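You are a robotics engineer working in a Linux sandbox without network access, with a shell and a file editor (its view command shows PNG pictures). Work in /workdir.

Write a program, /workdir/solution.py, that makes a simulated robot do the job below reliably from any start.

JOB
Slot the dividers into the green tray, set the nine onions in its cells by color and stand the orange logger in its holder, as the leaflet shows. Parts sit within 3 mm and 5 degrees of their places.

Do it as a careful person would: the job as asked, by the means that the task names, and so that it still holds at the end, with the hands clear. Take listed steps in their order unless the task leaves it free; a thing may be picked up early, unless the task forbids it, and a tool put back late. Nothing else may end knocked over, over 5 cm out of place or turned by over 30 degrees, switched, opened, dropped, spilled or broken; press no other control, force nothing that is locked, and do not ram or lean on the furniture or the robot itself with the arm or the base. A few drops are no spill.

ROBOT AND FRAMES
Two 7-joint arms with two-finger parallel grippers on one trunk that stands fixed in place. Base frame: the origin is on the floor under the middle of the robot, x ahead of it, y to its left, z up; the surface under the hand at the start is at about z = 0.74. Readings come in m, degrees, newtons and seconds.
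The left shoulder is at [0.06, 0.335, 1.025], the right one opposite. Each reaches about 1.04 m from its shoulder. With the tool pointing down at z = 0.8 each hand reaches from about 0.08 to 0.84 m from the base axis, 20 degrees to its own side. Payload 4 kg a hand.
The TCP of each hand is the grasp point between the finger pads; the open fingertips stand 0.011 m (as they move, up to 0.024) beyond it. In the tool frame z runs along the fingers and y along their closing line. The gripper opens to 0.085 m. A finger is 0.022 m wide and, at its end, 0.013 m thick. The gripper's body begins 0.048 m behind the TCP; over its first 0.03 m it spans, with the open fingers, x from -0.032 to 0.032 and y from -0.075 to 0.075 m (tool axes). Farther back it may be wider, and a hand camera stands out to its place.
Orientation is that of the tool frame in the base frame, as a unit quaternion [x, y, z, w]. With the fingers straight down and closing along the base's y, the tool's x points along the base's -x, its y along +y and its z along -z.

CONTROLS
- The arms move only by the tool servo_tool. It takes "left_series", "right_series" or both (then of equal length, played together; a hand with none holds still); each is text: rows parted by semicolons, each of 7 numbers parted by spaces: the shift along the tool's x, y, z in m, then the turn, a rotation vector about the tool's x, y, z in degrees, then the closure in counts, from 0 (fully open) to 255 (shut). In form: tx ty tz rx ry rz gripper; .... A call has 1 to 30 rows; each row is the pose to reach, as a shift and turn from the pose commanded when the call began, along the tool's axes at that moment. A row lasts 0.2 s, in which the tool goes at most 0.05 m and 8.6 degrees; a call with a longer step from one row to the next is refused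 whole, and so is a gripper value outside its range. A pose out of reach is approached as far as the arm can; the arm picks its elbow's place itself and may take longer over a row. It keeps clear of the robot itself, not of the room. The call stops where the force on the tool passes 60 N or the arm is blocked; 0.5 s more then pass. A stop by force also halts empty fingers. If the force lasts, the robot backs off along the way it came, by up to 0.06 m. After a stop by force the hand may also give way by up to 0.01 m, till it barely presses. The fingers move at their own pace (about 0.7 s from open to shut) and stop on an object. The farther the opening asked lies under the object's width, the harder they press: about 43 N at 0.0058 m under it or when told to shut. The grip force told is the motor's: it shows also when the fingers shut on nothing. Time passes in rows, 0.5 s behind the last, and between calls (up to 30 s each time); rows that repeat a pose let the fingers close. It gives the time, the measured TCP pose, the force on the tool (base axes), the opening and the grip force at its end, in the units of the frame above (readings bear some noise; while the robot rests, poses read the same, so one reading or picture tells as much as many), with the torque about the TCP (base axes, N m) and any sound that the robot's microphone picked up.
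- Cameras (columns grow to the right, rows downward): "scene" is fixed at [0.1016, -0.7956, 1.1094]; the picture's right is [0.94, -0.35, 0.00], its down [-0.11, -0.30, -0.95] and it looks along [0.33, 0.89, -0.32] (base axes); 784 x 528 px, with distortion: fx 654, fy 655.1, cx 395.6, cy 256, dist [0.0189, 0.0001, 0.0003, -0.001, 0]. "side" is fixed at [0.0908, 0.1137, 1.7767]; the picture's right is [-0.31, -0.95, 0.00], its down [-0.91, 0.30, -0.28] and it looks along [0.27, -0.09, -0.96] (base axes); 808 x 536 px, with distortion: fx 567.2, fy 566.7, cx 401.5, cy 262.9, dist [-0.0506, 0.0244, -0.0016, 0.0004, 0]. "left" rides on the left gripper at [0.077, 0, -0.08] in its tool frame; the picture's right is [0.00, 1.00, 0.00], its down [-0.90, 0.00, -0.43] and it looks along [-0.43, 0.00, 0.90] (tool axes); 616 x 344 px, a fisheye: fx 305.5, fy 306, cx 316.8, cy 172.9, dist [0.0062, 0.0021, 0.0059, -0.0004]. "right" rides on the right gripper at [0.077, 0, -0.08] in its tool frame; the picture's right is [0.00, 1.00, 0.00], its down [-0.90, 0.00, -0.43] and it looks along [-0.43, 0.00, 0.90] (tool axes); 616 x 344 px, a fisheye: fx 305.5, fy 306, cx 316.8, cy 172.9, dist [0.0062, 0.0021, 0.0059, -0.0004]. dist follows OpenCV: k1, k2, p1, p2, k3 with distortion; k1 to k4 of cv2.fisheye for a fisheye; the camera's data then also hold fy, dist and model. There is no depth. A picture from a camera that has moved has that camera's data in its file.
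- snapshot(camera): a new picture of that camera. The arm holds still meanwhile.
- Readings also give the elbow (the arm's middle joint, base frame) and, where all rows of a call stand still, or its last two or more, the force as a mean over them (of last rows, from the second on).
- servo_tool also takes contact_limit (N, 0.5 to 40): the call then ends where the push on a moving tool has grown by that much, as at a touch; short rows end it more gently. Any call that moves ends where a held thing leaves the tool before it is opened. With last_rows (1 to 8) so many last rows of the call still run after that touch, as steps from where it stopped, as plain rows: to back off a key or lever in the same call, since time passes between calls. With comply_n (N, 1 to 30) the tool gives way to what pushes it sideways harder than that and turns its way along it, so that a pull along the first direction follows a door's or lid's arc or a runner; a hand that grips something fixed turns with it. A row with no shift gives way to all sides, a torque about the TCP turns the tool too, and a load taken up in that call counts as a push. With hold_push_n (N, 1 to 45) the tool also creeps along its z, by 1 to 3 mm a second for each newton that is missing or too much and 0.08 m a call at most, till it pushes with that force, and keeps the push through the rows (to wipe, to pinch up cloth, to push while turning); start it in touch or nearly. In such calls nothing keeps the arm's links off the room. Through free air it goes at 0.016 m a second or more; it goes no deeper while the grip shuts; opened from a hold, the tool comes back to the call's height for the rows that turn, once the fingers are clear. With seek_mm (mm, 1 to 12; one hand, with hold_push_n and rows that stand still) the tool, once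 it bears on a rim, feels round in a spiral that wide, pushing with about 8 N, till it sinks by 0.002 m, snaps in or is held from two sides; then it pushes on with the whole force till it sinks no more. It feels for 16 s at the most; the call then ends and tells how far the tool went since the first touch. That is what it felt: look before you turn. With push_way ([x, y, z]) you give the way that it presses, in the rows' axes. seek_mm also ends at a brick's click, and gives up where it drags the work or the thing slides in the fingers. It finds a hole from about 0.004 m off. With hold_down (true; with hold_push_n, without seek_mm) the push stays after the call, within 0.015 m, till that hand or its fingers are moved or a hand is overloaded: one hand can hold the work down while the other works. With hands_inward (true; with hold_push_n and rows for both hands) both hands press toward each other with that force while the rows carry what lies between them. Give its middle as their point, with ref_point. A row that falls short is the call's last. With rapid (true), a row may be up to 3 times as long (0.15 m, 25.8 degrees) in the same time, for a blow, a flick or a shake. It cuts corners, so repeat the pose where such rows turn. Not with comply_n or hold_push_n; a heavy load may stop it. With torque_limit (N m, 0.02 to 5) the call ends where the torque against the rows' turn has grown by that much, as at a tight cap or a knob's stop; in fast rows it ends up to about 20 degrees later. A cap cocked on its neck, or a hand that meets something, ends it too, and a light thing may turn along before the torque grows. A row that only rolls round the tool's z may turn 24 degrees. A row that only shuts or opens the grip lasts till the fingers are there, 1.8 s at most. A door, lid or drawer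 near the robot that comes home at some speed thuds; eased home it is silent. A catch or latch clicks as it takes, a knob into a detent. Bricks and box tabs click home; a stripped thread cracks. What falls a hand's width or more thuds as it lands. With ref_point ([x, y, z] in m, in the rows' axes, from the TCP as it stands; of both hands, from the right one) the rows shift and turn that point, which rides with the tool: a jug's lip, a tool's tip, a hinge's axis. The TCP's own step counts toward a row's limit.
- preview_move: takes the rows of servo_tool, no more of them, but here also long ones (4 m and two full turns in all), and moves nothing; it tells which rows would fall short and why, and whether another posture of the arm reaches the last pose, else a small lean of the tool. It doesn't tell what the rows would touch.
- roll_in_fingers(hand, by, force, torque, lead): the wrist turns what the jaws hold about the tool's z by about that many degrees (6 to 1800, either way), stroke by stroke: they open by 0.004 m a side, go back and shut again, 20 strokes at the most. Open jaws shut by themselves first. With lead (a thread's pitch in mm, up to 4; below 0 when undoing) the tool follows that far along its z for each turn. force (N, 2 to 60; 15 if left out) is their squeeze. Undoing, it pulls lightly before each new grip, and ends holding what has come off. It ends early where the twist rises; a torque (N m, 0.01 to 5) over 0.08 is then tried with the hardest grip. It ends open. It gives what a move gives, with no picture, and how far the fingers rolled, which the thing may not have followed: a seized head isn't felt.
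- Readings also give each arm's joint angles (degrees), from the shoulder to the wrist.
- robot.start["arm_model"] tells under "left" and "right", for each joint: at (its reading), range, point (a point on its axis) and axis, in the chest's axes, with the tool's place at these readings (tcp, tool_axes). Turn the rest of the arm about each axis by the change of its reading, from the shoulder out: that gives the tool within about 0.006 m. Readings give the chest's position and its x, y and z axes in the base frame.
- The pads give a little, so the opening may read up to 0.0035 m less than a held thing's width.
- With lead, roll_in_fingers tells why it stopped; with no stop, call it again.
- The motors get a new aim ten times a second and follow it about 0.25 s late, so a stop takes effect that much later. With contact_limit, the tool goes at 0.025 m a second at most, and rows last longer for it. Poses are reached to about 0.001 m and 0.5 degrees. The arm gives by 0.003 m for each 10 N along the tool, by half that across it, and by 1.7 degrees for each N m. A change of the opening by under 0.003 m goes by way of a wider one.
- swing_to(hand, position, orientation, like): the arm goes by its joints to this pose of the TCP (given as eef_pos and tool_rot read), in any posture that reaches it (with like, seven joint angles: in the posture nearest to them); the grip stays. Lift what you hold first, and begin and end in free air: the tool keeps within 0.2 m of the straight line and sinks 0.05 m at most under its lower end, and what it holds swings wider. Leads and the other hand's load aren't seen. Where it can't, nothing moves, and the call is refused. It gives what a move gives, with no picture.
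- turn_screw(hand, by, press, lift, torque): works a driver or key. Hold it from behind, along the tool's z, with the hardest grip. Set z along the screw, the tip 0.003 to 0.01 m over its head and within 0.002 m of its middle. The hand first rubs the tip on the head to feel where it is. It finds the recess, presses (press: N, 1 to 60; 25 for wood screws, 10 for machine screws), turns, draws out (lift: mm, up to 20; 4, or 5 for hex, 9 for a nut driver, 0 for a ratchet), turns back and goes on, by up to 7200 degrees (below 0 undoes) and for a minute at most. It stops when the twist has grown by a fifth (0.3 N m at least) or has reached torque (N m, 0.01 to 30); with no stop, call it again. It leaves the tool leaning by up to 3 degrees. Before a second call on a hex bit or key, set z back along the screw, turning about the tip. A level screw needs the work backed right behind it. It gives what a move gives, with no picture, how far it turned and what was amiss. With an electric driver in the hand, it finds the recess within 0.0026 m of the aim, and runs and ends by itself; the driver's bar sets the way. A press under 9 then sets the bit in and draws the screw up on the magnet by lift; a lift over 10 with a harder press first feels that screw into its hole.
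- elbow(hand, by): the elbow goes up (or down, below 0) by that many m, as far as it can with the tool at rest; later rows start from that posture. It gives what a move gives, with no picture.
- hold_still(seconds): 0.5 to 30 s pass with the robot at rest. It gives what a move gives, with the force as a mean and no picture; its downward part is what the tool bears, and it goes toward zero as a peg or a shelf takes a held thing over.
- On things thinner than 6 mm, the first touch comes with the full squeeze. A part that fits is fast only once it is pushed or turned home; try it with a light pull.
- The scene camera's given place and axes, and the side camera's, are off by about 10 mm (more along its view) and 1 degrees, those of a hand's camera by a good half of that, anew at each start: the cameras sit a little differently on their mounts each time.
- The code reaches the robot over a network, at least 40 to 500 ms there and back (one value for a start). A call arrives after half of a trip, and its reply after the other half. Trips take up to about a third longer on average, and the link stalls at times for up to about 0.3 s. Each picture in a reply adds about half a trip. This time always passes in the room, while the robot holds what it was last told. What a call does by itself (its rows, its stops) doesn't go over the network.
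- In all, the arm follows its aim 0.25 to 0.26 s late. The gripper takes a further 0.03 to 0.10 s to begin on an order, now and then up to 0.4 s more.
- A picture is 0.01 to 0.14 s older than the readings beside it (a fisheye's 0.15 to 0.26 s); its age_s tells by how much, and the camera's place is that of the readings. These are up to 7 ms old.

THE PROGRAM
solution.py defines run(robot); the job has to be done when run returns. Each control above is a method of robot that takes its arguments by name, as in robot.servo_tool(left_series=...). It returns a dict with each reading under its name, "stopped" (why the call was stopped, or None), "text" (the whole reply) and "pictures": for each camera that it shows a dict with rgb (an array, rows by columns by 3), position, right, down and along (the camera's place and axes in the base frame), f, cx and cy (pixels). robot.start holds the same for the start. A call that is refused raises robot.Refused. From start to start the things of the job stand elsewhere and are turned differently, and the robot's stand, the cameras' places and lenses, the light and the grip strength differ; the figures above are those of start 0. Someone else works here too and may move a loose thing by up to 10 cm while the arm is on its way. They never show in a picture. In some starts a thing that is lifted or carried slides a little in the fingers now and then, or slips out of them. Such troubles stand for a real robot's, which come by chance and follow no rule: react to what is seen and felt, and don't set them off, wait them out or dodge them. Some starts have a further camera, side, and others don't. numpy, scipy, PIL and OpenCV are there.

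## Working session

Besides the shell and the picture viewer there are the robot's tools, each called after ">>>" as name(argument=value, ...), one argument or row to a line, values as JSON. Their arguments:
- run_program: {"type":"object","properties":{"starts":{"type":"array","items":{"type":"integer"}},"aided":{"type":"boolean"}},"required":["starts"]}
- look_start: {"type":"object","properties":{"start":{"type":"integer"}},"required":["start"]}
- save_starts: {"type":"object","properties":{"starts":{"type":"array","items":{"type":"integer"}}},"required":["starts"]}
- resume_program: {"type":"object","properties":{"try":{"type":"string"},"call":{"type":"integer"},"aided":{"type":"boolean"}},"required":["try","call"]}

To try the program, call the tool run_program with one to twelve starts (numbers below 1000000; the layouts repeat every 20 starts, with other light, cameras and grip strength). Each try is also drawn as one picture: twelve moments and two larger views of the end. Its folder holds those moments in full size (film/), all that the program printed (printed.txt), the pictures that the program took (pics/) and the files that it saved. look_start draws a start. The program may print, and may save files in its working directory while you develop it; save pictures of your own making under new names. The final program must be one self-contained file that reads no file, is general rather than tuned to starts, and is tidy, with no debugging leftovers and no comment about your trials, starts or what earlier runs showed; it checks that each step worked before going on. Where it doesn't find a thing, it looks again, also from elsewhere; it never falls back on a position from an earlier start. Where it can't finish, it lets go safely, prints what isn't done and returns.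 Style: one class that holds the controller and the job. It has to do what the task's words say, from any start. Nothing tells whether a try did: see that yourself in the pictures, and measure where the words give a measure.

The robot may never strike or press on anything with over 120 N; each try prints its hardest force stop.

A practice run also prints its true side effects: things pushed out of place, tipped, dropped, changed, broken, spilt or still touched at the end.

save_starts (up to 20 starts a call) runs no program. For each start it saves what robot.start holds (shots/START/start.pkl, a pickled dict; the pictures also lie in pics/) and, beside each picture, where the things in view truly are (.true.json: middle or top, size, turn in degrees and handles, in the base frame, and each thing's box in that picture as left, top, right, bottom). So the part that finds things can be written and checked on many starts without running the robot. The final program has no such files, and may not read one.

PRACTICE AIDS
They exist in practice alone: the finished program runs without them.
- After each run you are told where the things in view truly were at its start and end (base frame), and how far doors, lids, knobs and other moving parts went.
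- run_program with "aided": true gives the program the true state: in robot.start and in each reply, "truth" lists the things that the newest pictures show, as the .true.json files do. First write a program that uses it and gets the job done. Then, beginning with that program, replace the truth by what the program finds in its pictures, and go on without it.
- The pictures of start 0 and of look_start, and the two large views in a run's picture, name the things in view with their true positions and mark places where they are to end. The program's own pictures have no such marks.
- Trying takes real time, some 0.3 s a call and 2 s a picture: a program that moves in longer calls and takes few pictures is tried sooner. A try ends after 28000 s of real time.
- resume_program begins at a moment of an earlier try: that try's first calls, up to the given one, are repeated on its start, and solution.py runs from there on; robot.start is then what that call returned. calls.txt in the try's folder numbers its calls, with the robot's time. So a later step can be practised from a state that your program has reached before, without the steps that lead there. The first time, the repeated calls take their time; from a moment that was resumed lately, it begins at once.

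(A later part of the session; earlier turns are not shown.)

```bash
cd /workdir/dev; cat t75.py; echo ------; cat src/trace.py src/harness.py; echo -----; cat x7.py; ls -d /workdir/*/ ; ls /workdir/tries | tail -12
```

```text
from ev import *
for run in sys.argv[1:]:
    L=load(run); seated=False; last=None; print(run)
    for i,(n,k,r) in enumerate(L):
        if isinstance(r,str): continue
        if n=='hold_still':
            h='left' if r['left_eef_pos'][2]<r['right_eef_pos'][2] else 'right'
            print('%d%s:%.2f'%(i,h[0],np.hypot(*r[h+'_mean force'][:2])),end=' ')
        if n!='snapshot' or 'truth' not in r: continue
        D=[t for t in r['truth'] if 'divider' in t['name']]
        if len(D)==4 and all(abs(t['centre'][2]-0.761)<0.0005 and not t.get('tilt') for t in D): seated=True
        now=[(t['name'][0],t['centre'][2],t.get('tilt')) for t in D if t['centre'][2]>0.7615]
        if seated and len(D)==4 and now!=last: print('\n  dividers at',i,now); last=now
    print()
------
TRACE_F = ['search_tray', 'search_rack', 'search_leaflet', 'fit_leaflet', 'fit_tray', 'measure_divider', 'search_stray_divider', 'fit_stray_divider', 'divider_miss', 'find_onions', 'find_upright_loggers', 'find_fallen_loggers']
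TRACE_M = ['calibrate', 'find_things', 'grasp', 'release', 'lower', 'find_divider', 'slot_in', 'fill_slot', 'press_divider', 'press_crossings', 'untwist', 'fill_seat', 'inspect_seat', 'bring', 'choose', 'take', 'find_tray', 'park', 'take_divider', 'nearest_slot', 'put_back', 'retrieve_divider', 'find_stray', 'push_along', 'examine_stray', 'plan_pickup', 'turn_upright', 'roll', 'grasp_divider']


# ---- development harness ----
import pickle, time, traceback, functools, sys
np.set_printoptions(precision=4, suppress=True, linewidth=250)
_LOG = []; _OUT = []; _DEPTH = [0]
def _say(*a):
    _OUT.append('  ' * _DEPTH[0] + ' '.join(str(x) for x in a))
class _Rec:
    def __init__(s, robot):
        s._r = robot; s.start = robot.start; s.Refused = robot.Refused; _LOG.append(('start', {}, robot.start))
    def __getattr__(s, name):
        f = getattr(s._r, name)
        def call(**kw):
            try: r = f(**kw)
            except s.Refused as e:
                _LOG.append((name, kw, str(e))); _say('REFUSED', name, e); raise
            _LOG.append((name, kw, r)); n = len(_LOG) - 1
            if name == 'snapshot': _say('#%d snap %s' % (n, kw['camera']))
            else:
                h = kw.get('hand') or ('left' if 'left_series' in kw else 'right')
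                if h + '_eef_pos' in r:
                    _say('#%d %s%s t%.0f' % (n, h[0], '' if name == 'servo_tool' else ' ' + name, r['clock']), r[h + '_eef_pos'], 'F', r.get(h + '_mean force', r[h + '_wrist_force']), 'M', r[h + '_moment'], 'gap', r[h + '_finger_gap'], 'J', np.round(r[h + '_joint angles']).astype(int), 'STOP ' + r['stopped'][11:75] if r['stopped'] else '')
            return r
        return call
def _short(x):
    if isinstance(x, SimpleNamespace):
        if hasattr(x, 'rgb'): return 'view'
        if hasattr(x, 'reach'): return '<%s %.4f %.4f z%.3f r%.4f%s>' % (x.name.split()[0], *x.spot, x.level, x.radius, '' if x.lying is None else ' lying%.0f' % x.lying)
        return '{' + ' '.join('%s=%s' % (k, _short(v)) for k, v in vars(x).items() if k != 'balls') + '}'
    if isinstance(x, (list, tuple)): return '[' + ', '.join(str(_short(v)) for v in x[:12]) + ']'
    if isinstance(x, np.ndarray): return str(x) if x.size < 10 else 'array'
    if isinstance(x, (float, np.floating)): return round(float(x), 4)
    if callable(x): return getattr(x, '__name__', 'f')
    return x
def _trace(f, method):
    @functools.wraps(f)
    def g(*a, **k):
        head = '%s(%s)' % (f.__name__, ', '.join(str(_short(x)) for x in a[method:]))
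        if method: _say('>', head)
        _DEPTH[0] += 1
        try: r = f(*a, **k)
        except Exception as e:
            _DEPTH[0] -= 1; _say('!', f.__name__, repr(e)); raise
        _DEPTH[0] -= 1
        if not method: _say('=', head, '->', _short(r))
        elif r is not None and not hasattr(r, 'rgb'): _say('<', f.__name__, _short(r))
        return r
    return g
for _n in TRACE_F:
    if _n in globals(): globals()[_n] = _trace(globals()[_n], 0)
for _n in TRACE_M:
    if hasattr(Job, _n): setattr(Job, _n, _trace(getattr(Job, _n), 1))
def run(robot):
    t = time.time()
    try: (EXPERIMENT if 'EXPERIMENT' in globals() else lambda j: j.run())(Job(_Rec(robot)))
    except BaseException as e:
        _say(traceback.format_exc()); print('CRASH', repr(e)[:200], traceback.format_exc().splitlines()[-4:-2])
    print('calls', len(_LOG), 'secs', round(time.time() - t), 'fails', sorted({l.strip().split('Error(')[-1][:48] for l in _OUT if l.strip().startswith('!')}))
    open('trace.txt', 'w').write('\n'.join(_OUT) + '\n')
    if 'REPLAY' not in globals():
        def strip(r):
            if isinstance(r, str): return r
            r = dict(r)
            if 'pictures' in r: r['pictures'] = {c: {k: v for k, v in p.items() if k != 'rgb'} | {'sum': int(p['rgb'].sum())} for c, p in r['pictures'].items()}
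            return r
        pickle.dump([(n, k, strip(r)) for n, k, r in _LOG], open('log.pkl', 'wb'))
-----

def EXPERIMENT(j):
    rng = np.random.default_rng(int(abs(j.state['left_eef_pos'][0]) * 1e4))
    def P(*a):
        f = j.persist(*a)
        if f: print('FAULT', a[0].__name__, a[1:] if a[0].__name__ != 'find_things' else '', f)
        return f
    global TRIES
    P(j.find_things, [j.view(h, j.state['pictures'][h]) for h in HANDS])
    if j.rack is None: return
    h = hand_for(j.rack + j.tray)
    def drop(colour, local):
        _say('### drop')
        j.take_divider(h, colour); o = j.held[h].origin
        s = nested(j.tray, local); s = s + j.handier(h, s)
        part = rng.uniform(0.0, 0.3) if rng.random() < 0.6 else rng.uniform(-0.03, 0.06)
        pose = np.r_[o[:2] + part * (s[:2] - o[:2]), rng.uniform(0.87, 0.89), o[3] + part * wrap(s[2] - o[3]) + rng.uniform(-4, 4), o[4]]
        j.travel(h, at_height(pose, CARRY)); j.glide(h, pose)
        j.release(h, 0.02); j.rise(h)
        j.set_gap(h, 0.085); j.look(h, pose, pose[3], 0.1, OVERLOOK)
        T = [t for t in _LOG[-1][2].get('truth', []) if colour + ' divider' in t['name'] and distance(t['centre'], pose) < 0.08]
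        print('drop %s %.2f' % (colour, part), [(*np.round(relative(j.rack, t['centre'][:2]) * 1e3).astype(int).tolist(), round(t['centre'][2], 3), round(float(wrap(t['yaw'] - j.rack[2], 180))), t['tilt']) for t in T if t['tilt'] > 3 or abs(t['centre'][2] - 0.766) > 0.002])
    for k, slot in enumerate(SLOTS[:3]):
        try: drop(*slot)
        except RuntimeError as e: print('while spoiling:', e)
        for _ in range(3):
            try: j.let_go(); j.fill_slot(*slot); break
            except (RuntimeError, ValueError, j.robot.Refused) as e: print('failed:', e)
        else: break
    P(j.park)
    print('swings', sum(n == 'swing_to' for n, k, r in _LOG), [r[:60] for n, k, r in _LOG if isinstance(r, str)], [np.round(j.state[h + '_joint angles']).tolist() for h in HANDS])
/workdir/__pycache__/
/workdir/dev/
/workdir/pics/
/workdir/runs/
/workdir/shots/
/workdir/start0/
/workdir/view/ls: cannot access '/workdir/tries': No such file or directory
```

```bash
cd /workdir/dev; cat src/a_head.py; cat src/d_robot.py
```

```text
"""Slots the dividers into the green tray, sets the onions in its cells and stands the logger in its cup.

Lengths are in metres and angles in degrees. A place is (x, y, yaw) on the table; a tool pose is
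(x, y, z, yaw, pitch), with the fingers straight down at pitch 0. In the tray's frame the label
is at -y and the cup at +x.
"""
import contextlib
import itertools
from types import SimpleNamespace

import cv2
import numpy as np
from scipy.ndimage import gaussian_filter1d
from scipy.optimize import least_squares, minimize
from scipy.spatial import ConvexHull
from scipy.spatial.transform import Rotation

HANDS = ('left', 'right')
SIDE = {'left': 1, 'right': -1}

TABLE, FLOOR, RIM = 0.740, 0.745, 0.777
TABLE_MIDDLE, WORK_HALF_WIDTH = np.array([0.50, 0.0]), 0.62
TRAY_HALF = np.array([0.1217, 0.1127])
CELL_PITCH = np.array([0.080, 0.074])
CUP, CUP_RADIUS = np.array([0.138, 0.079]), 0.016
LABEL, LABEL_HALF = np.array([0.0, -0.124, 0.0]), np.array([0.036, 0.012])
DIVIDER_LENGTH = {'white': 0.235, 'blue': 0.217}
DIVIDER_HEIGHT, DIVIDER_THICKNESS = 0.032, 0.004
# How far the notches are from a divider's middle, and whether they open up or down.
NOTCH_OFFSET, NOTCH_WAY = {'white': 0.040, 'blue': 0.037}, {'white': 1, 'blue': -1}
# Where a divider's top edge begins (1) or ends (-1). White ends may not show on the table, so its notches serve.
TOP_MARKS = {'white': ((-0.044, -1), (-0.036, 1), (0.036, -1), (0.044, 1)), 'blue': ((-0.1085, 1), (0.1085, -1))}
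RACK_FLOOR, RACK_TOP, RACK_HALF = 0.750, 0.760, np.array([0.075, 0.072])
RACK_PITCH = 0.036
RACK_SLOTS = RACK_PITCH * (np.arange(4) - 1.5)
RACK_COMBS = ((-0.065, 0.0), (0.065, 0.0))
ONION_RADIUS, ONION_WAIST, ONION_HEIGHT = 0.0238, 0.0195, 0.050
LOGGER_RADIUS, LOGGER_HEIGHT, CAP_HEIGHT = 0.012, 0.058, 0.026
LEAFLET_HALF_WIDTH, LEAFLET_DEPTH, LEAFLET_TOP, LEAFLET_LEAN = 0.21, 0.195, 1.01, np.radians(30)
# The trays printed on the leaflet: across it, up its slope, half their width and half their height.
LEAFLET_ICONS = ([(x, slope, 0.034, 0.024) for x in (-0.133, 0.0, 0.133) for slope in (0.135, 0.223)]
                 + [(-0.168, 0.040, 0.030, 0.024), (0.0, 0.055, 0.042, 0.029), (0.131, 0.055, 0.034, 0.031)])

# How far an onion may seem off its place when it has just been set, and at later looks.
ONION_TOLERANCES = (0.002, 0.0026, 0.0026)
# The slots and the cup hold their things closer than these can be measured.
DIVIDER_TOLERANCE, LOGGER_TOLERANCE = 0.004, 0.006
# How far a divider that is home may feel off the height of the rim.
FELT_TOLERANCE = 0.002
# The sideways force, in newtons, that tells of a finger leaning on something.
LEANING_FORCE = 0.45
TRIES = 6
NUDGES = np.array([(0, 0), (0.002, 0), (-0.002, 0), (0, 0.002), (0, -0.002)])
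UP = np.array([0.0, 0.0, 1.0])

WRIST = 0.31
# The second to the sixth joint in the plain posture, which leaves every joint travel to spare.
PLAIN_JOINTS = (25, 0, 95, 0, 60)
# How high and how far from the leaflet the hand has to be for a change of posture.
SWING_HEIGHT, SWING_ROOM = 0.95, 0.2
CARRY, LOOK, OVERLOOK, HIGH = 0.88, 0.91, 0.97, 1.0
CAMERA_BEHIND = 0.077
# How much wider than a flat divider the fingers open.
FLAT_SLACK = 0.010
# Where the left hand holds a fallen divider's middle for the right hand to turn it.
TURNING_POINT = np.array([0.42, 0.22, 0.92])
ROW_SHIFT, ROW_TURN = 0.045, 8.0
SEARCH_SPOTS = [np.array([x, y]) for x in (0.30, 0.50, 0.72) for y in (-0.5, -0.3, -0.1, 0.1, 0.3, 0.5)]
STOPOVER_COST = 12
YAWS, PITCHES, RIGHTING_PITCH = np.arange(0, 360, 10), (0, -10, 10, -20, 18), 20
# The yaws in the tray's frame that put the fingers in the corners of a cell.
DIAGONALS = np.array([49, 131, 229, 311])
# The hand and wrist as balls: x, y, z in the tool's axes, and radius.
HAND_BALLS = np.array([(0, 0.03, 0.005, 0.025), (0, -0.03, 0.005, 0.025), (0, 0.045, -0.05, 0.04),
                       (0, -0.045, -0.05, 0.04), (0.08, 0, -0.09, 0.04), (0.04, 0, -0.17, 0.06),
                       (0, 0, -0.12, 0.055), (0, 0, -0.21, 0.055), (0, 0, -0.30, 0.06)])
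# How far a half open hand stays within these balls.
HALF_OPEN_GAIN = 0.014
# The corners of the gripper's body, the camera and the wrist that come nearest to the table.
HAND_CORNERS = np.array([(x, y, -0.048) for x in (-0.032, 0.032) for y in (-0.075, -0.025, 0.025, 0.075)]
                        + [(0.105, y, -0.06) for y in (-0.025, 0.025)]
                        + [(-0.05, y, z) for y in (-0.03, 0.03) for z in (-0.09, -0.13, -0.17, -0.21)])

# The leaflet's steps, with places in the tray: the dividers, the onions from the back row on, the logger.
SLOTS = [('white', (0.0, 0.037, 0.0)), ('white', (0.0, -0.037, 0.0)),
         ('blue', (0.040, 0.0, 90.0)), ('blue', (-0.040, 0.0, 90.0))]
ROWS = (('brown', 'white', 'red'), ('white', 'red', 'brown'), ('red', 'brown', 'white'))
SEATS = [(colour + ' onion', tuple(CELL_PITCH * (1 - column, 1 - row)))
         for row, colours in enumerate(ROWS) for column, colour in enumerate(colours)] + [('logger', tuple(CUP))]

# Hue, its tolerance and the least saturation, in pictures balanced on the table's grey.
COLOURS = {'green': (168, 30, 0.14), 'print': (160, 45, 0.07), 'yellow': (78, 16, 0.40),
           'blue': (225, 35, 0.20), 'red': (-12, 20, 0.25), 'brown': (50, 26, 0.20),
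           'orange': (42, 28, 0.25), 'cap': (56, 42, 0.25), 'wood': (22, 25, 0.09)}


def wrap(angle, period=360.0):
    return (angle + period / 2) % period - period / 2


def heading(yaw):
    return np.array([np.cos(np.radians(yaw)), np.sin(np.radians(yaw))])


def bearing(vector):
    return np.degrees(np.arctan2(vector[1], vector[0]))


def turned(points, yaw):
    cos, sin = heading(yaw)
    return np.asarray(points, float) @ np.array([[cos, sin], [-sin, cos]])


def placed(place, points):
    """Points given in the frame of a place, in the base frame."""
    return turned(points, place[2]) + place[:2]


def nested(place, inner):
    """A place given in the frame of another, in the base frame."""
    return np.r_[placed(place, inner[:2]), place[2] + inner[2]]


def relative(place, points):
    """Points given in the base frame, in the frame of a place."""
    return turned(np.asarray(points, float) - place[:2], -place[2])


def raised(points, height):
    points = np.asarray(points, float)
    return np.concatenate([points, np.broadcast_to(height, points.shape[:-1])[..., None]], -1)


def unit(vectors):
    return vectors / (np.linalg.norm(vectors, axis=-1, keepdims=True) + 1e-12)


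def grid(xs, ys):
    return np.stack(np.meshgrid(xs, ys), -1)


def distance(a, b):
    return np.linalg.norm(np.asarray(a)[..., :2] - np.asarray(b)[..., :2], axis=-1)


def thing_at(name, spot, level, radius=None, lying=None):
    """An onion or the logger, with the point to grip it by; lying is the way a fallen logger's cap points."""
    if name == 'logger':
        usual, waist, height, beyond = LOGGER_RADIUS, LOGGER_HEIGHT - CAP_HEIGHT / 2, LOGGER_HEIGHT, 0.019
    else:
        usual, waist, height, beyond = ONION_RADIUS, ONION_WAIST, ONION_HEIGHT, 0.014
    radius = radius or usual
    grip = np.r_[spot, level + (waist if lying is None else radius)]
    return SimpleNamespace(name=name, spot=grip[:2], level=level, radius=radius, lying=lying, grip=grip,
                           beyond=beyond, top=level + height, reach=radius if lying is None else waist)


def fingertip(gap):
    """How far the fingertips stand beyond the TCP at this opening."""
    return np.interp(gap, [0.022, 0.0485, 0.065, 0.085], [0.024, 0.0211, 0.0175, 0.011])


def finger_outline(gap):
    """Points round the fingertips at this opening, in the tool's axes."""
    across = np.outer([-1, 1], [gap / 2, gap / 2 + 0.013]).ravel()
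    return raised(grid([-0.011, 0, 0.011], across), fingertip(gap)).reshape(-1, 3)


class Job:
    """The controller and the job. A step that fails raises RuntimeError and is tried afresh."""

    def __init__(self, robot):
        self.robot = robot
        self.state = robot.start
        self.shoulder, self.roll_sign, self.mount, self.cast = {}, {}, {}, {}
        self.pose, self.command, self.doubt = {}, {}, {}
        self.grip = dict.fromkeys(HANDS, 0)
        self.held = dict.fromkeys(HANDS)
        self.active, self.astray, self.stirred = 'left', False, False
        self.tray = self.rack = self.rack_slot = self.leaflet = None
        self.things, self.spare = [], []
        for hand in HANDS:
            model, picture = robot.start['arm_model'][hand], robot.start['pictures'][hand]
            self.shoulder[hand] = np.add(robot.start['chest position'], model['point'][1])
            self.roll_sign[hand] = np.sign(model['axis'][6][2])
            frame = np.c_[picture['right'], picture['down'], picture['along']]
            self.mount[hand] = np.r_[(picture['position'] - self.measured(hand)[0]) @ frame, 0, 0, 0]
            self.cast[hand] = np.percentile(picture['rgb'], 75, (0, 1))
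            self.resync(hand)

    # Moving

    def measured(self, hand):
        return np.array(self.state[hand + '_eef_pos']), Rotation.from_quat(self.state[hand + '_tool_rot']).as_matrix()

    def gap(self, hand):
        return self.state[hand + '_finger_gap']

    def arm(self, hand, poses):
        """From the shoulder to the wrist, for these poses."""
        fingers = tool_axes(poses[..., 3], poses[..., 4])[..., 2]
        return poses[..., :3] - WRIST * fingers - self.shoulder[hand]

    def facing(self, hand, spot):
        """The yaw that leaves the wrist in the middle of its roll above this spot."""
        return bearing(spot[:2] - self.shoulder[hand][:2]) + 180

    def handier(self, hand, place):
        """The half turn, or none, that makes the place's yaw the easier one for the wrist."""
        return np.array([0, 0, 180 * (abs(wrap(place[2] - self.facing(hand, place))) > 90)])

    def resync(self, hand, doubt=1.0):
        """Takes the measured pose as the commanded one, after a call that ended early."""
        self.command[hand] = self.measured(hand)
        self.pose[hand] = pose_of(*self.command[hand])
        self.doubt[hand] = doubt

    def follow(self, hand, poses, **options):
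        """Plays the poses as rows. Returns False if a touch or the arm's reach ended them early."""
        poses = np.concatenate([poses, poses[-1:]])
        for part in np.array_split(poses, np.ceil(len(poses) / (30 if options else 21))):
            origin, axes = self.command[hand]
            turns = axes.T @ tool_axes(part[:, 3], part[:, 4])
            rows = np.c_[(part[:, :3] - origin) @ axes, Rotation.from_matrix(turns).as_rotvec(degrees=True)]
            series = '; '.join(' '.join('%.6f' % value for value in row) + ' %d' % self.grip[hand] for row in rows)
            self.state = self.robot.servo_tool(**{hand + '_series': series}, **options)
            position, measured = self.measured(hand)
            goal, goal_axes = part[-1, :3], tool_axes(*part[-1, 3:])
            twist = Rotation.from_matrix(goal_axes.T @ measured).as_rotvec()
            if self.state['stopped'] or np.linalg.norm(position - goal) > 0.008 or np.linalg.norm(twist) > 0.05:
                self.resync(hand, 0.1 if self.state['stopped'] else 1.0)
                self.check_hold(hand)
                return False
            loaded = np.linalg.norm(self.state[hand + '_wrist_force']) > 2.5
            gain = 0 if loaded else self.doubt[hand] / (self.doubt[hand] + 1)
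            self.doubt[hand] = self.doubt[hand] * (1 - gain) + 0.02
            self.command[hand] = (goal + gain * (position - goal),
                                  goal_axes @ Rotation.from_rotvec(gain * twist).as_matrix())
            self.pose[hand] = part[-1]
        self.check_hold(hand)
        return True

    def check_hold(self, hand):
        if self.held[hand] and self.gap(hand) < self.held[hand].least_gap:
            lost, self.held[hand] = self.held[hand], None
            raise RuntimeError('the %s slipped out of the fingers' % lost.name)

    def near_turn(self, hand, pose):
        """The same pose, with its yaw counted from the hand's present one."""
        return np.r_[pose[:3], self.pose[hand][3] + wrap(pose[3] - self.pose[hand][3]), pose[4]]

    def glide(self, hand, pose, shift=0.025):
        """A short straight move through free air."""
        if not self.follow(hand, paced(np.array([self.pose[hand], self.near_turn(hand, pose)]), shift)):
            raise RuntimeError('the %s arm could not finish a move' % hand)

    def feel(self, hand, pose, limit, shift=0.002):
        """A slow straight move that ends at a touch. Returns True if there was none."""
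        return self.follow(hand, steps(self.pose[hand], self.near_turn(hand, pose), shift, 1.0), contact_limit=limit)

    def rise(self, hand, height=CARRY):
        if self.pose[hand][2] < height - 0.002:
            self.glide(hand, at_height(self.pose[hand], height), 0.02)

    def set_gap(self, hand, gap):
        self.grip[hand] = counts(gap)
        self.state = self.robot.servo_tool(**{hand + '_series': '; '.join(['0 0 0 0 0 0 %d' % self.grip[hand]] * 2)})

    def roll(self, hand, angle, back=0.0):
        """Draws a level hand back and rolls it about its fingers to this angle from having the camera on top."""
        axes = self.measured(hand)[1]
        turn = angle - bearing([axes[2, 0], -axes[2, 1]])
        rows = [(-back * min(k / 3, 1), turn * max(k - 3, 0) / 8, self.grip[hand]) for k in range(1, 12)]
        self.state = self.robot.servo_tool(**{hand + '_series': '; '.join('0 0 %.6f 0 0 %.6f %d' % r for r in rows)})
        self.resync(hand)

    def leaflet_gap(self, hand, poses):
        """How far the hand and what it holds stay from the leaflet and the space behind it, for each pose."""
        if self.leaflet is None:
            return np.ones(len(poses))
        balls = self.held[hand].balls if self.held[hand] else HAND_BALLS
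        centres = poses[:, None, :3] + balls[:, :3] @ tool_axes(poses[:, 3], poses[:, 4]).transpose(0, 2, 1)
        x, y = np.moveaxis(relative(self.leaflet, centres[..., :2]), -1, 0)
        before = (centres[..., 2] - TABLE) * np.sin(LEAFLET_LEAN) - y * np.cos(LEAFLET_LEAN)
        outside = np.max([before, abs(x) - LEAFLET_HALF_WIDTH, centres[..., 2] - LEAFLET_TOP], 0)
        return (outside - balls[:, 3]).min(1)

    def route(self, hand, goal):
        """A path to the goal that keeps off the shoulder, the leaflet and the ends of the wrist's roll."""
        start, goal = self.pose[hand].copy(), np.array(goal, float)
        ends = [bearing(self.arm(hand, upright(pose))) for pose in (start, goal)]
        roll = self.roll_sign[hand] * self.state[hand + '_joint angles'][6]
        roll += wrap(start[3] - ends[0] - 180 - roll)
        goal[3] = start[3] + ends[1] - ends[0] + wrap(goal[3] - ends[1] - 180) - roll
        least = min(0.33, *(np.linalg.norm(self.arm(hand, pose)[:2]) for pose in (start, goal)))
        back = np.r_[turned([0, -1], -90 if self.leaflet is None else self.leaflet[2]), 0, 0, 0]
        paths = []
        for pull in np.arange(0, 0.26, 0.05):
            corners = [start, upright(start), upright(start) + pull * back,
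                       upright(goal) + pull * back, upright(goal), goal]
            path = np.concatenate([[start]] + [steps(a, b, 0.01, 3) for a, b in zip(corners, corners[1:])])
            arm = self.arm(hand, path)[:, :2]
            path[:, :2] += unit(arm) * np.maximum(least - np.linalg.norm(arm, axis=1), 0)[:, None]
            gaps = self.leaflet_gap(hand, path)
            if gaps.min() >= min(0.02, gaps[0], max(gaps[-1], 0.002)) - 0.002:
                return path
            paths.append((gaps.min(), path))
        gap, path = max(paths, key=lambda option: option[0])
        if gap < 0:
            raise RuntimeError('the leaflet is in the way')
        return path

    def raise_elbow(self, hand, tolerance=45):
        """Brings the elbow back above the arm if it has swung out by more than the tolerance."""
        arm = unit(self.arm(hand, self.pose[hand]))
        elbow, up = (unit(v - v @ arm * arm) for v in (self.state[hand + '_elbow'] - self.shoulder[hand], UP))
        if elbow @ up < np.cos(np.radians(tolerance)):
            self.state = self.robot.elbow(hand=hand, by=0.25)
            self.resync(hand)

    def untwist(self, hand, stuck=False):
        """Swings an arm that is stuck, or has its shoulder or wrist turned over, into the plain posture."""
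        pose, joints = self.pose[hand], self.state[hand + '_joint angles']
        if not (stuck or min(joints[1], joints[5]) < 0) or self.leaflet_gap(hand, pose[None])[0] < SWING_ROOM:
            return
        way = bearing(self.arm(hand, pose))
        like = [-SIDE[hand] * way, *PLAIN_JOINTS, self.roll_sign[hand] * wrap(pose[3] - way - 180)]
        self.rise(hand, SWING_HEIGHT)
        with contextlib.suppress(self.robot.Refused):
            self.state = self.robot.swing_to(hand=hand, position=list(self.state[hand + '_eef_pos']),
                                             orientation=list(self.state[hand + '_tool_rot']), like=like)
            self.resync(hand)

    def travel(self, hand, goal):
        """A move above the things on the table, with the other arm parked first."""
        if hand != self.active:
            self.park()
            self.active = hand
        self.rise(hand)
        for attempt in range(3):
            arrived = self.follow(hand, paced(self.route(hand, goal), 0.03 if self.held[hand] else ROW_SHIFT))
            self.raise_elbow(hand, 45 if arrived else 5)
            if arrived:
                return
            if attempt == 1:
                self.untwist(hand, stuck=True)
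        raise RuntimeError('the %s arm could not get to its place' % hand)

    def park(self):
        hand, outward = self.active, 38 * SIDE[self.active]
        self.travel(hand, np.r_[self.shoulder[hand][:2] + 0.37 * heading(outward), 0.96, 180 + outward, 0])
        self.untwist(hand)

    def strain(self, hand, poses, margin=0.008):
        """A cost for working in each pose and above it: infinite out of reach or at the leaflet."""
        above = poses.copy()
        above[:, 2] = np.maximum(poses[:, 2], CARRY)
        arm = self.arm(hand, poses)
        near, far = np.linalg.norm(arm[:, :2], axis=1), np.linalg.norm(self.arm(hand, above), axis=1)
        roll = abs(wrap(poses[:, 3] - bearing(arm.T) - 180))
        room = np.minimum(self.leaflet_gap(hand, poses), self.leaflet_gap(hand, above))
        cost = ((roll / 100) ** 4 + (poses[:, 4] / 8) ** 2 + 60 * np.maximum(0.30 - near, 0)
                + 40 * np.maximum(far - 0.68, 0) + 100 * np.maximum(0.04 - room, 0))
        return np.where((near > 0.26) & (far < 0.722) & (roll < 140) & (room > margin), cost, np.inf)

    # Looking

    def view(self, hand, picture=None):
        picture = picture or self.robot.snapshot(camera=hand)['pictures'][hand]
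        view = make_view(picture, *self.measured(hand), self.gap(hand), self.mount[hand], self.cast[hand])
        view.hand = hand
        return view

    def look(self, hand, spot, yaw=None, ahead=0.06, height=LOOK):
        """A view in which the spot lies this far ahead of the point under the camera, as nearly as can be."""
        yaws = self.facing(hand, spot) + np.arange(-120, 121, 15) if yaw is None else np.array([yaw])
        shifts = grid(np.arange(-0.3, 0.301, 0.01), np.arange(-0.3, 0.301, 0.01)).reshape(-1, 2)
        shifts = shifts[np.argsort(np.linalg.norm(shifts, axis=1))]
        for tried in (shifts[:1], shifts[::3]):
            poses = np.array([np.r_[spot[:2] + heading(angle) * (CAMERA_BEHIND - ahead) + shift, height, angle, 0]
                              for angle in yaws for shift in tried])
            cost = self.strain(hand, poses) + 200 * np.tile(np.linalg.norm(tried, axis=1), len(yaws))
            cost[np.linalg.norm(self.arm(hand, poses)[:, :2], axis=1) < 0.28 + 0.6 * (height - LOOK)] = np.inf
            if np.isfinite(cost.min()):
                self.travel(hand, poses[cost.argmin()])
                view = self.view(hand)
                hide_leaflet(view, self.leaflet)
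                return view
        raise RuntimeError('there is no place to look from')

    def survey(self, hand, x):
        """Views of this arm's half of the table, from high places this far ahead."""
        side, views = SIDE[hand], []
        turn = 1 if self.roll_sign[hand] * self.state[hand + '_joint angles'][6] < 0 else -1
        for y, yaw in ((0.07 if turn == side else 0.19, 90), (0.33, 90), (0.22, 170)):
            self.travel(hand, np.array([x, side * y, HIGH, turn * yaw, 0]))
            views.append(self.view(hand))
        return views

    def sweep(self, spots):
        """A view from above each spot. Those that an arm doesn't get to are left out, unless a thing is held."""
        for spot in spots:
            holding = any(self.held.values())
            try:
                yield [self.look(hand_for(spot), spot, height=OVERLOOK)]
            except RuntimeError:
                if holding:
                    raise

    def search(self, find, name, views, near):
        """What find gives for these views or, failing that, for a view from above near or any other spot."""
        spots = sorted(SEARCH_SPOTS, key=lambda spot: (hand_for(spot) != hand_for(near), distance(spot, near)))
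        for views in itertools.chain([views], self.sweep([near] + spots)):
            found = find(views)
            if found is not None:
                return found
        raise RuntimeError('the %s was not found' % name)

    def calibrate(self, hand):
        """Finds the camera's true mount from views of the tray in several directions, and returns those."""
        for _ in range(3):
            facing = self.facing(hand, self.tray)
            turns = ((90, 0.05, LOOK), (0, -0.05, OVERLOOK), (0, 0.06, LOOK), (-90, -0.05, LOOK))
            views = [self.look(hand, self.tray[:2] + turned([0, aside], facing + turn), facing + turn, 0.075, height)
                     for turn, aside, height in turns]
            fit = fit_tray(views, self.tray, self.mount[hand])
            if fit:
                self.tray, self.mount[hand] = fit
                return views
            self.tray = self.search(search_tray, 'tray', views[-2:], self.tray)
        raise RuntimeError('the %s camera could not be set up on the tray' % hand)

    def find_tray(self, hand, turn, spot=(0, 0), ahead=0.0):
        """Measures the tray in a view of a spot within it, best its middle, and returns the view."""
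        local = np.r_[spot, turn]
        for attempt in range(4):
            before = self.tray
            place = nested(before, local)
            view = self.look(hand, place, place[2], ahead + 0.015 * attempt, LOOK + 0.015 * attempt)
            self.tray = self.search(lambda views: locate_tray(views, before), 'tray', [view], before)
            self.things = [thing if thing.level == TABLE else
                           thing_at(thing.name, placed(self.tray, relative(before, thing.spot)), FLOOR, thing.radius)
                           for thing in self.things]
            if distance(nested(self.tray, local), place) < 0.012 and distance(self.pose[hand], view.tcp) < 0.005:
                return view
        raise RuntimeError('the tray could not be measured')

    def level(self, spots):
        """The height of the ground at these spots."""
        inside = (box_gap(self.tray, TRAY_HALF, spots) < 0) | (distance(spots, placed(self.tray, CUP)) < CUP_RADIUS)
        return np.where(inside, FLOOR, TABLE)

    def note(self, view):
        """Brings the list of the onions and the logger up to date with a view."""
        loggers = find_upright_loggers(view, self.level) or find_fallen_loggers(view, self.level)
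        found = [thing for thing in find_onions(view, self.level) + loggers
                 if abs(thing.spot[1]) < WORK_HALF_WIDTH and box_gap(self.rack, RACK_HALF, thing.spot) > 0]

        def gone(thing):
            in_sight = (distance(thing.spot, view.eye) < 0.7 * (view.eye[2] - TABLE) and thing.level == TABLE
                        and sample(view.usable, ball_rim(view, thing.grip, 0.03, 16)[0]).min() > 0.99)
            return in_sight or any(distance(thing.spot, new.spot) < 0.03 for new in found)

        self.things = found + [thing for thing in self.things if not gone(thing)]

    def forget(self, spot):
        self.things = [thing for thing in self.things if distance(thing.spot, spot) > 0.025]
```

```bash
cd /workdir; ls runs | tail -8; d=$(ls -d runs/*050*720* 2>/dev/null || ls -d runs/050*); echo $d; ls $d; cat dev/ev.py dev/ld.py | head -60
```

```text
046_start1668
046_start1689
047_start1605
048_start1605
049_start1605
050_start714
050_start717
050_start720
runs/050_start720
calls.txt
film
film.png
log.pkl
pics
printed.txt
solution.py
trace.txt
"""evaluate aided runs from log.pkl: final errors by the last truth seen of each thing"""
from ld import *
import sys
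def body(t): return np.r_[np.array(t['centre'][:2])+turned([-0.016,0.0115],t['yaw']),t['yaw']]
def load(run): return pickle.load(open(f'/workdir/runs/{run}/log.pkl','rb'))
if __name__=='__main__':
    L=load(sys.argv[1]); T=[(i,r['truth']) for i,(n,k,r) in enumerate(L) if not isinstance(r,str) and 'truth' in r]
    print(len(T),len(L)); print(T[-2][0],T[-2][1][:2] if isinstance(T[-2][1],list) else T[-2][1])
"""load views from a run folder"""
from job import *
import re,json,glob,os,pickle
from mont import montage
np.set_printoptions(precision=4,suppress=True,linewidth=200)
def nums(s): return np.array([float(x) for x in re.findall(r'-?\d+\.?\d*(?:e-?\d+)?',s)])
def loadpic(p):
    d=json.load(open(p[:-4]+'.json')); d['rgb']=cv2.imread(p)[...,::-1].copy(); return d
M0=np.array([[0,-.9,-.43],[1,0,0],[0,-.43,.9]]); M0=Rotation.from_matrix(M0).as_matrix()
def views(run):
    """dict call number -> lazy view maker"""
    d='/workdir/runs/'+run; lines=open(d+'/trace.txt').read().splitlines()
    pics=sorted(p for p in glob.glob(d+'/pics/*.png') if not os.path.basename(p).startswith('000')); pics.sort(key=lambda p:int(os.path.basename(p).split('_')[0]))
    last={}; out={}; mounts={}; k=0; cal=None
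    for i,l in enumerate(lines):
        s=l.strip()
        m=re.match(r'#(\d+) ([lr])( \w+)? t\d+ \[(.*?)\].* gap (\S+)',s)
        if m: last[m[2]]=(nums(m[4]),float(m[5]))
        m=re.match(r'> calibrate\((\w+)',s)
        if m: cal=m[1]
        if cal and s.startswith('= fit_tray([view, view, view') and 'None' not in s:
            mounts[cal]=nums(s)[-6:]; cal=None
        m=re.match(r'#(\d+) snap (\w+)',s)
        if m:
            assert pics[k].endswith(m[2]+'.png'),(pics[k],s)
            nxt=[x.strip() for x in lines[i+1:i+4] if x.strip().startswith('=')]
            out[int(m[1])]=(m[2],pics[k],last[m[2][0]],nxt[0] if nxt and lines[i+1].strip().startswith('=') else ''); k+=1
    starts={h:loadpic(d+'/pics/000_%s.png'%h)['rgb'] for h in HANDS}
    def get(n,aug=lambda x:x):
        h,p,(tcp,gap),_=out[n]; pic=loadpic(p); pic['rgb']=aug(pic['rgb']); F=Rotation.from_matrix(np.c_[pic['right'],pic['down'],pic['along']]).as_matrix()
        mount=mounts.get(h,np.r_[(np.array(pic['position'])-tcp)@F,0,0,0])
        v=make_view(pic,tcp,F@M0.T,gap,mount,np.percentile(aug(starts[h]),75,(0,1))); v.raw=pic['rgb']; v.hand=h; v.path=p; v.mount=mount; return v
    return out,get
def truth(n):
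    T=[]
    for c in ['scene','left','right','side']:
        try: ts=json.load(open(f'/workdir/shots/{n%20}/pics/000_{c}.true.json'))['things']
        except: continue
        for t in ts:
            if not any(u['name']==t['name'] and u['centre']==t['centre'] for u in T): T.append(t)
    return T
def bgr(v): return v.raw[...,::-1].copy()
def mark(im,v,pts,col=(0,0,255),r=1,s=1):
    for p in project(v,np.reshape(pts,(-1,3))): cv2.circle(im,tuple(int(round(x)) for x in (p+.5)*s-.5),r,col,-1)
```

```bash
cd /workdir/runs; for r in 050_start720 050_start717; do echo == $r; grep -n "plan_pickup\|fit_leaflet\|search_rack\|^ *! \|push_along\|< find_stray\|### " $r/trace.txt | cut -c1-260 | head -50; cat $r/printed.txt | cut -c1-250; done
```

```text
== 050_start720
23:    = fit_leaflet([view, view, view, view, view, view, view, view], [  0.648   0.038 -94.   ]) -> [  0.6632   0.0327 -92.1076]
55:  = fit_leaflet([view, view, view, view, view, view, view, view], [  0.6632   0.0327 -92.1076]) -> [  0.6513   0.0244 -93.3138]
56:  = search_rack([view, view, view, view, view, view, view, view]) -> [  0.38   0.37 -15.  ]
99:### drop
105:    = search_rack([view]) -> [  0.38    0.374 -15.   ]
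156:    < find_stray {face=[  0.3618   0.3598   0.7642 160.0641   0.0114] top=-1}
157:    > plan_pickup(left, white, [  0.3618   0.3598   0.7642 160.0641   0.0114], 0.004)
158:    < plan_pickup {cost=61.3814 push=0.0 pose=[  0.4628   0.3232   0.778  160.0641   0.0114]}
164:    ! grasp RuntimeError('the fingers met something above the white divider')
182:    < find_stray {face=[  0.3617   0.3599   0.764  160.0423   0.2297] top=-1}
183:    > plan_pickup(left, white, [  0.3617   0.3599   0.764  160.0423   0.2297], 0.006)
184:    < plan_pickup {cost=64.5225 push=0.0 pose=[  0.4628   0.3232   0.7774 160.0423   0.2297]}
190:    ! grasp RuntimeError('the fingers met something above the white divider')
208:    < find_stray {face=[  0.3617   0.36     0.7643 160.057    0.0221] top=-1}
209:    > plan_pickup(left, white, [  0.3617   0.36     0.7643 160.057    0.0221], 0.008)
210:    < plan_pickup {cost=67.6003 push=0.0 pose=[  0.4627   0.3233   0.7781 160.057    0.0221]}
216:    ! grasp RuntimeError('the fingers met something above the white divider')
234:    < find_stray {face=[  0.3618   0.3599   0.7658 160.0373  -0.6566] top=-1}
235:    > plan_pickup(left, white, [  0.3618   0.3599   0.7658 160.0373  -0.6566], 0.01)
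236:    < plan_pickup {cost=70.274 push=0.0 pose=[  0.4627   0.3232   0.7809 160.0373  -0.6566]}
242:    ! grasp RuntimeError('the fingers met something above the white divider')
260:    < find_stray {face=[  0.3617   0.3599   0.7647 160.0428  -0.018 ] top=-1}
261:    > plan_pickup(left, white, [  0.3617   0.3599   0.7647 160.0428  -0.018 ], 0.012)
262:    < plan_pickup {cost=73.4745 push=0.0 pose=[  0.4628   0.3232   0.7786 160.0428  -0.018 ]}
268:    ! grasp RuntimeError('the fingers met something above the white divider')
286:    < find_stray {face=[  0.3615   0.3601   0.7635 160.0221   0.4972] top=-1}
287:    > plan_pickup(left, white, [  0.3615   0.3601   0.7635 160.0221   0.4972], 0.014)
288:    < plan_pickup {cost=76.8979 push=0.0 pose=[  0.4627   0.3233   0.7763 160.0221   0.4972]}
294:    ! grasp RuntimeError('the fingers met something above the white divider')
296:  ! retrieve_divider RuntimeError('the stray white divider could not be picked up')
297:! fill_slot RuntimeError('the stray white divider could not be picked up')
324:    < find_stray {face=[  0.3617   0.3599   0.7649 160.0341  -0.0745] top=-1}
325:    > plan_pickup(left, white, [  0.3617   0.3599   0.7649 160.0341  -0.0745], 0.004)
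326:    < plan_pickup {cost=61.4362 push=0.0 pose=[  0.4628   0.3232   0.7788 160.0341  -0.0745]}
332:    ! grasp RuntimeError('the fingers met something above the white divider')
350:    < find_stray {face=[  0.3617   0.3599   0.7641 160.0051   0.2089] top=-1}
351:    > plan_pickup(left, white, [  0.3617   0.3599   0.7641 160.0051   0.2089], 0.006)
352:    < plan_pickup {cost=64.6073 push=0.0 pose=[  0.4627   0.3232   0.7775 160.0051   0.2089]}
358:    ! grasp RuntimeError('the fingers met something above the white divider')
376:    < find_stray {face=[  0.3617   0.36     0.7642 160.0101   0.1365] top=-1}
377:    > plan_pickup(left, white, [  0.3617   0.36     0.7642 160.0101   0.1365], 0.008)
378:    < plan_pickup {cost=67.5518 push=0.0 pose=[  0.4628   0.3233   0.7777 160.0101   0.1365]}
384:    ! grasp RuntimeError('the fingers met something above the white divider')
402:    < find_stray {face=[  0.3617   0.3599   0.7654 159.9961  -0.319 ] top=-1}
403:    > plan_pickup(left, white, [  0.3617   0.3599   0.7654 159.9961  -0.319 ], 0.01)
404:    < plan_pickup {cost=70.4711 push=0.0 pose=[  0.4626   0.3231   0.7798 159.9961  -0.319 ]}
410:    ! grasp RuntimeError('the fingers met something above the white divider')
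428:    < find_stray {face=[  0.3616   0.3598   0.7613 159.9354   1.425 ] top=-1}
429:    > plan_pickup(left, white, [  0.3616   0.3598   0.7613 159.9354   1.425 ], 0.012)
430:    < plan_pickup {cost=73.9651 push=0.0 pose=[  0.4629   0.3228   0.7725 159.9354   1.425 ]}
drop white 0.10 [(-14, -18, 0.762, -5, 90)]
failed: the stray white divider could not be picked up
failed: the stray white divider could not be picked up
failed: the stray white divider could not be picked up
swings 0 [] [[-26.0, 14.0, 15.0, 107.0, -4.0, 59.0, 6.0], [-23.0, 14.0, 20.0, 108.0, -6.0, 59.0, 7.0]]
calls 323 secs 792 fails ["'the fingers met something above the white divid", "'the stray white divider could not be picked up'"]
== 050_start717
23:    = fit_leaflet([view, view, view, view, view, view, view, view], [  0.656   0.098 -91.   ]) -> [  0.6689   0.0934 -91.0367]
55:  = fit_leaflet([view, view, view, view, view, view, view, view], [  0.6689   0.0934 -91.0367]) -> [  0.6642   0.0872 -90.4946]
56:  = search_rack([view, view, view, view, view, view, view, view]) -> [0.484 0.322 6.   ]
103:### drop
109:    = search_rack([view]) -> [0.48  0.322 6.   ]
154:      = search_rack([view]) -> [0.476 0.322 6.   ]
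193:### drop
199:    = search_rack([view]) -> [0.476 0.322 6.   ]
205:    = search_rack([view]) -> [0.476 0.322 6.   ]
211:    = search_rack([view]) -> [0.476 0.322 6.   ]
215:  ! find_divider RuntimeError('no white divider was found in the rack')
216:! take_divider RuntimeError('no white divider was found in the rack')
243:    < find_stray {face=[  0.4847   0.2903   0.7648 185.1089  -0.5104] top=-1}
244:    > plan_pickup(left, white, [  0.4847   0.2903   0.7648 185.1089  -0.5104], 0.004)
245:    < plan_pickup {cost=18.4693 push=-0.015 pose=[  0.6066   0.3012   0.7796 185.1089  -0.5104]}
246:    > push_along(left, white, [  0.4847   0.2903   0.7648 185.1089  -0.5104], -0.015)
269:    < find_stray {face=[  0.5028   0.2921   0.7643 184.9454  -0.1374] top=-1}
270:    > plan_pickup(left, white, [  0.5028   0.2921   0.7643 184.9454  -0.1374], 0.006)
271:    < plan_pickup {cost=28.4926 push=-0.045 pose=[  0.6011   0.3006   0.7783 184.9454  -0.1374]}
272:    > push_along(left, white, [  0.5028   0.2921   0.7643 184.9454  -0.1374], -0.045)
295:    < find_stray {face=[  0.5521   0.2993   0.7622 187.0065   0.7251] top=-1}
296:    > plan_pickup(left, white, [  0.5521   0.2993   0.7622 187.0065   0.7251], 0.008)
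297:    < plan_pickup {cost=31.0683 push=-0.05 pose=[  0.6019   0.3055   0.776  187.0065   0.7251]}
298:    > push_along(left, white, [  0.5521   0.2993   0.7622 187.0065   0.7251], -0.05)
321:    < find_stray {face=[  0.5688   0.3063   0.7629 190.0365   0.1009] top=-1}
322:    > plan_pickup(left, white, [  0.5688   0.3063   0.7629 190.0365   0.1009], 0.01)
323:    < plan_pickup {cost=32.4185 push=-0.035 pose=[  0.6033   0.3124   0.7767 190.0365   0.1009]}
324:    > push_along(left, white, [  0.5688   0.3063   0.7629 190.0365   0.1009], -0.035)
365:    < find_stray {face=[  0.6033   0.3248   0.7641 196.5079   0.0332] top=-1}
366:    > plan_pickup(left, white, [  0.6033   0.3248   0.7641 196.5079   0.0332], 0.012)
367:    < plan_pickup {cost=5.2355 push=-0.025 pose=[  0.6273   0.3319   0.778  196.5079   0.0332]}
368:    > push_along(left, white, [  0.6033   0.3248   0.7641 196.5079   0.0332], -0.025)
409:    < find_stray {face=[  0.623    0.3387   0.7639 200.8834   0.0138] top=-1}
410:    > plan_pickup(left, white, [  0.623    0.3387   0.7639 200.8834   0.0138], 0.014)
411:    < plan_pickup {cost=4.7912 push=-0.005 pose=[  0.6277   0.3404   0.7777 200.8834   0.0138]}
412:    > push_along(left, white, [  0.623    0.3387   0.7639 200.8834   0.0138], -0.005)
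419:  ! retrieve_divider RuntimeError('the stray white divider could not be picked up')
420:! fill_slot RuntimeError('the stray white divider could not be picked up')
466:    < find_stray {face=[  0.6304   0.3439   0.7631 202.474    0.5463] top=-1}
467:    > plan_pickup(left, white, [  0.6304   0.3439   0.7631 202.474    0.5463], 0.004)
468:    < plan_pickup {cost=2.8118 push=0.0 pose=[  0.6305   0.3439   0.7769 202.474    0.5463]}
474:    ! grasp RuntimeError('the fingers met something above the white divider')
510:    < find_stray {face=[  0.6305   0.3441   0.7634 202.4441   0.247 ] top=-1}
511:    > plan_pickup(left, white, [  0.6305   0.3441   0.7634 202.4441   0.247 ], 0.006)
512:    < plan_pickup {cost=2.7975 push=0.0 pose=[  0.6305   0.3441   0.7772 202.4441   0.247 ]}
518:    ! grasp RuntimeError('the fingers met something above the white divider')
554:    < find_stray {face=[  0.6306   0.344    0.7627 202.4873   0.5073] top=-1}
555:    > plan_pickup(left, white, [  0.6306   0.344    0.7627 202.4873   0.5073], 0.008)
556:    < plan_pickup {cost=2.8517 push=0.0 pose=[  0.6307   0.344    0.7765 202.4873   0.5073]}
562:    ! grasp RuntimeError('the fingers met something above the white divider')
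drop white -0.02 [(1, -48, 0.776, -1, 0)]
while spoiling: no white divider was found in the rack
failed: the stray white divider could not be picked up
drop blue 0.02 [(-2, 94, 0.742, 1, 90)]
swings 1 [] [[-45.0, 14.0, -8.0, 107.0, 2.0, 59.0, -2.0], [-46.0, 14.0, -9.0, 107.0, 3.0, 59.0, -3.0]]
calls 488 secs 1225 fails ["'no white divider was found in the rack')", "'the fingers met something above the white divid", "'the stray white divider could not be picked up'"]
```

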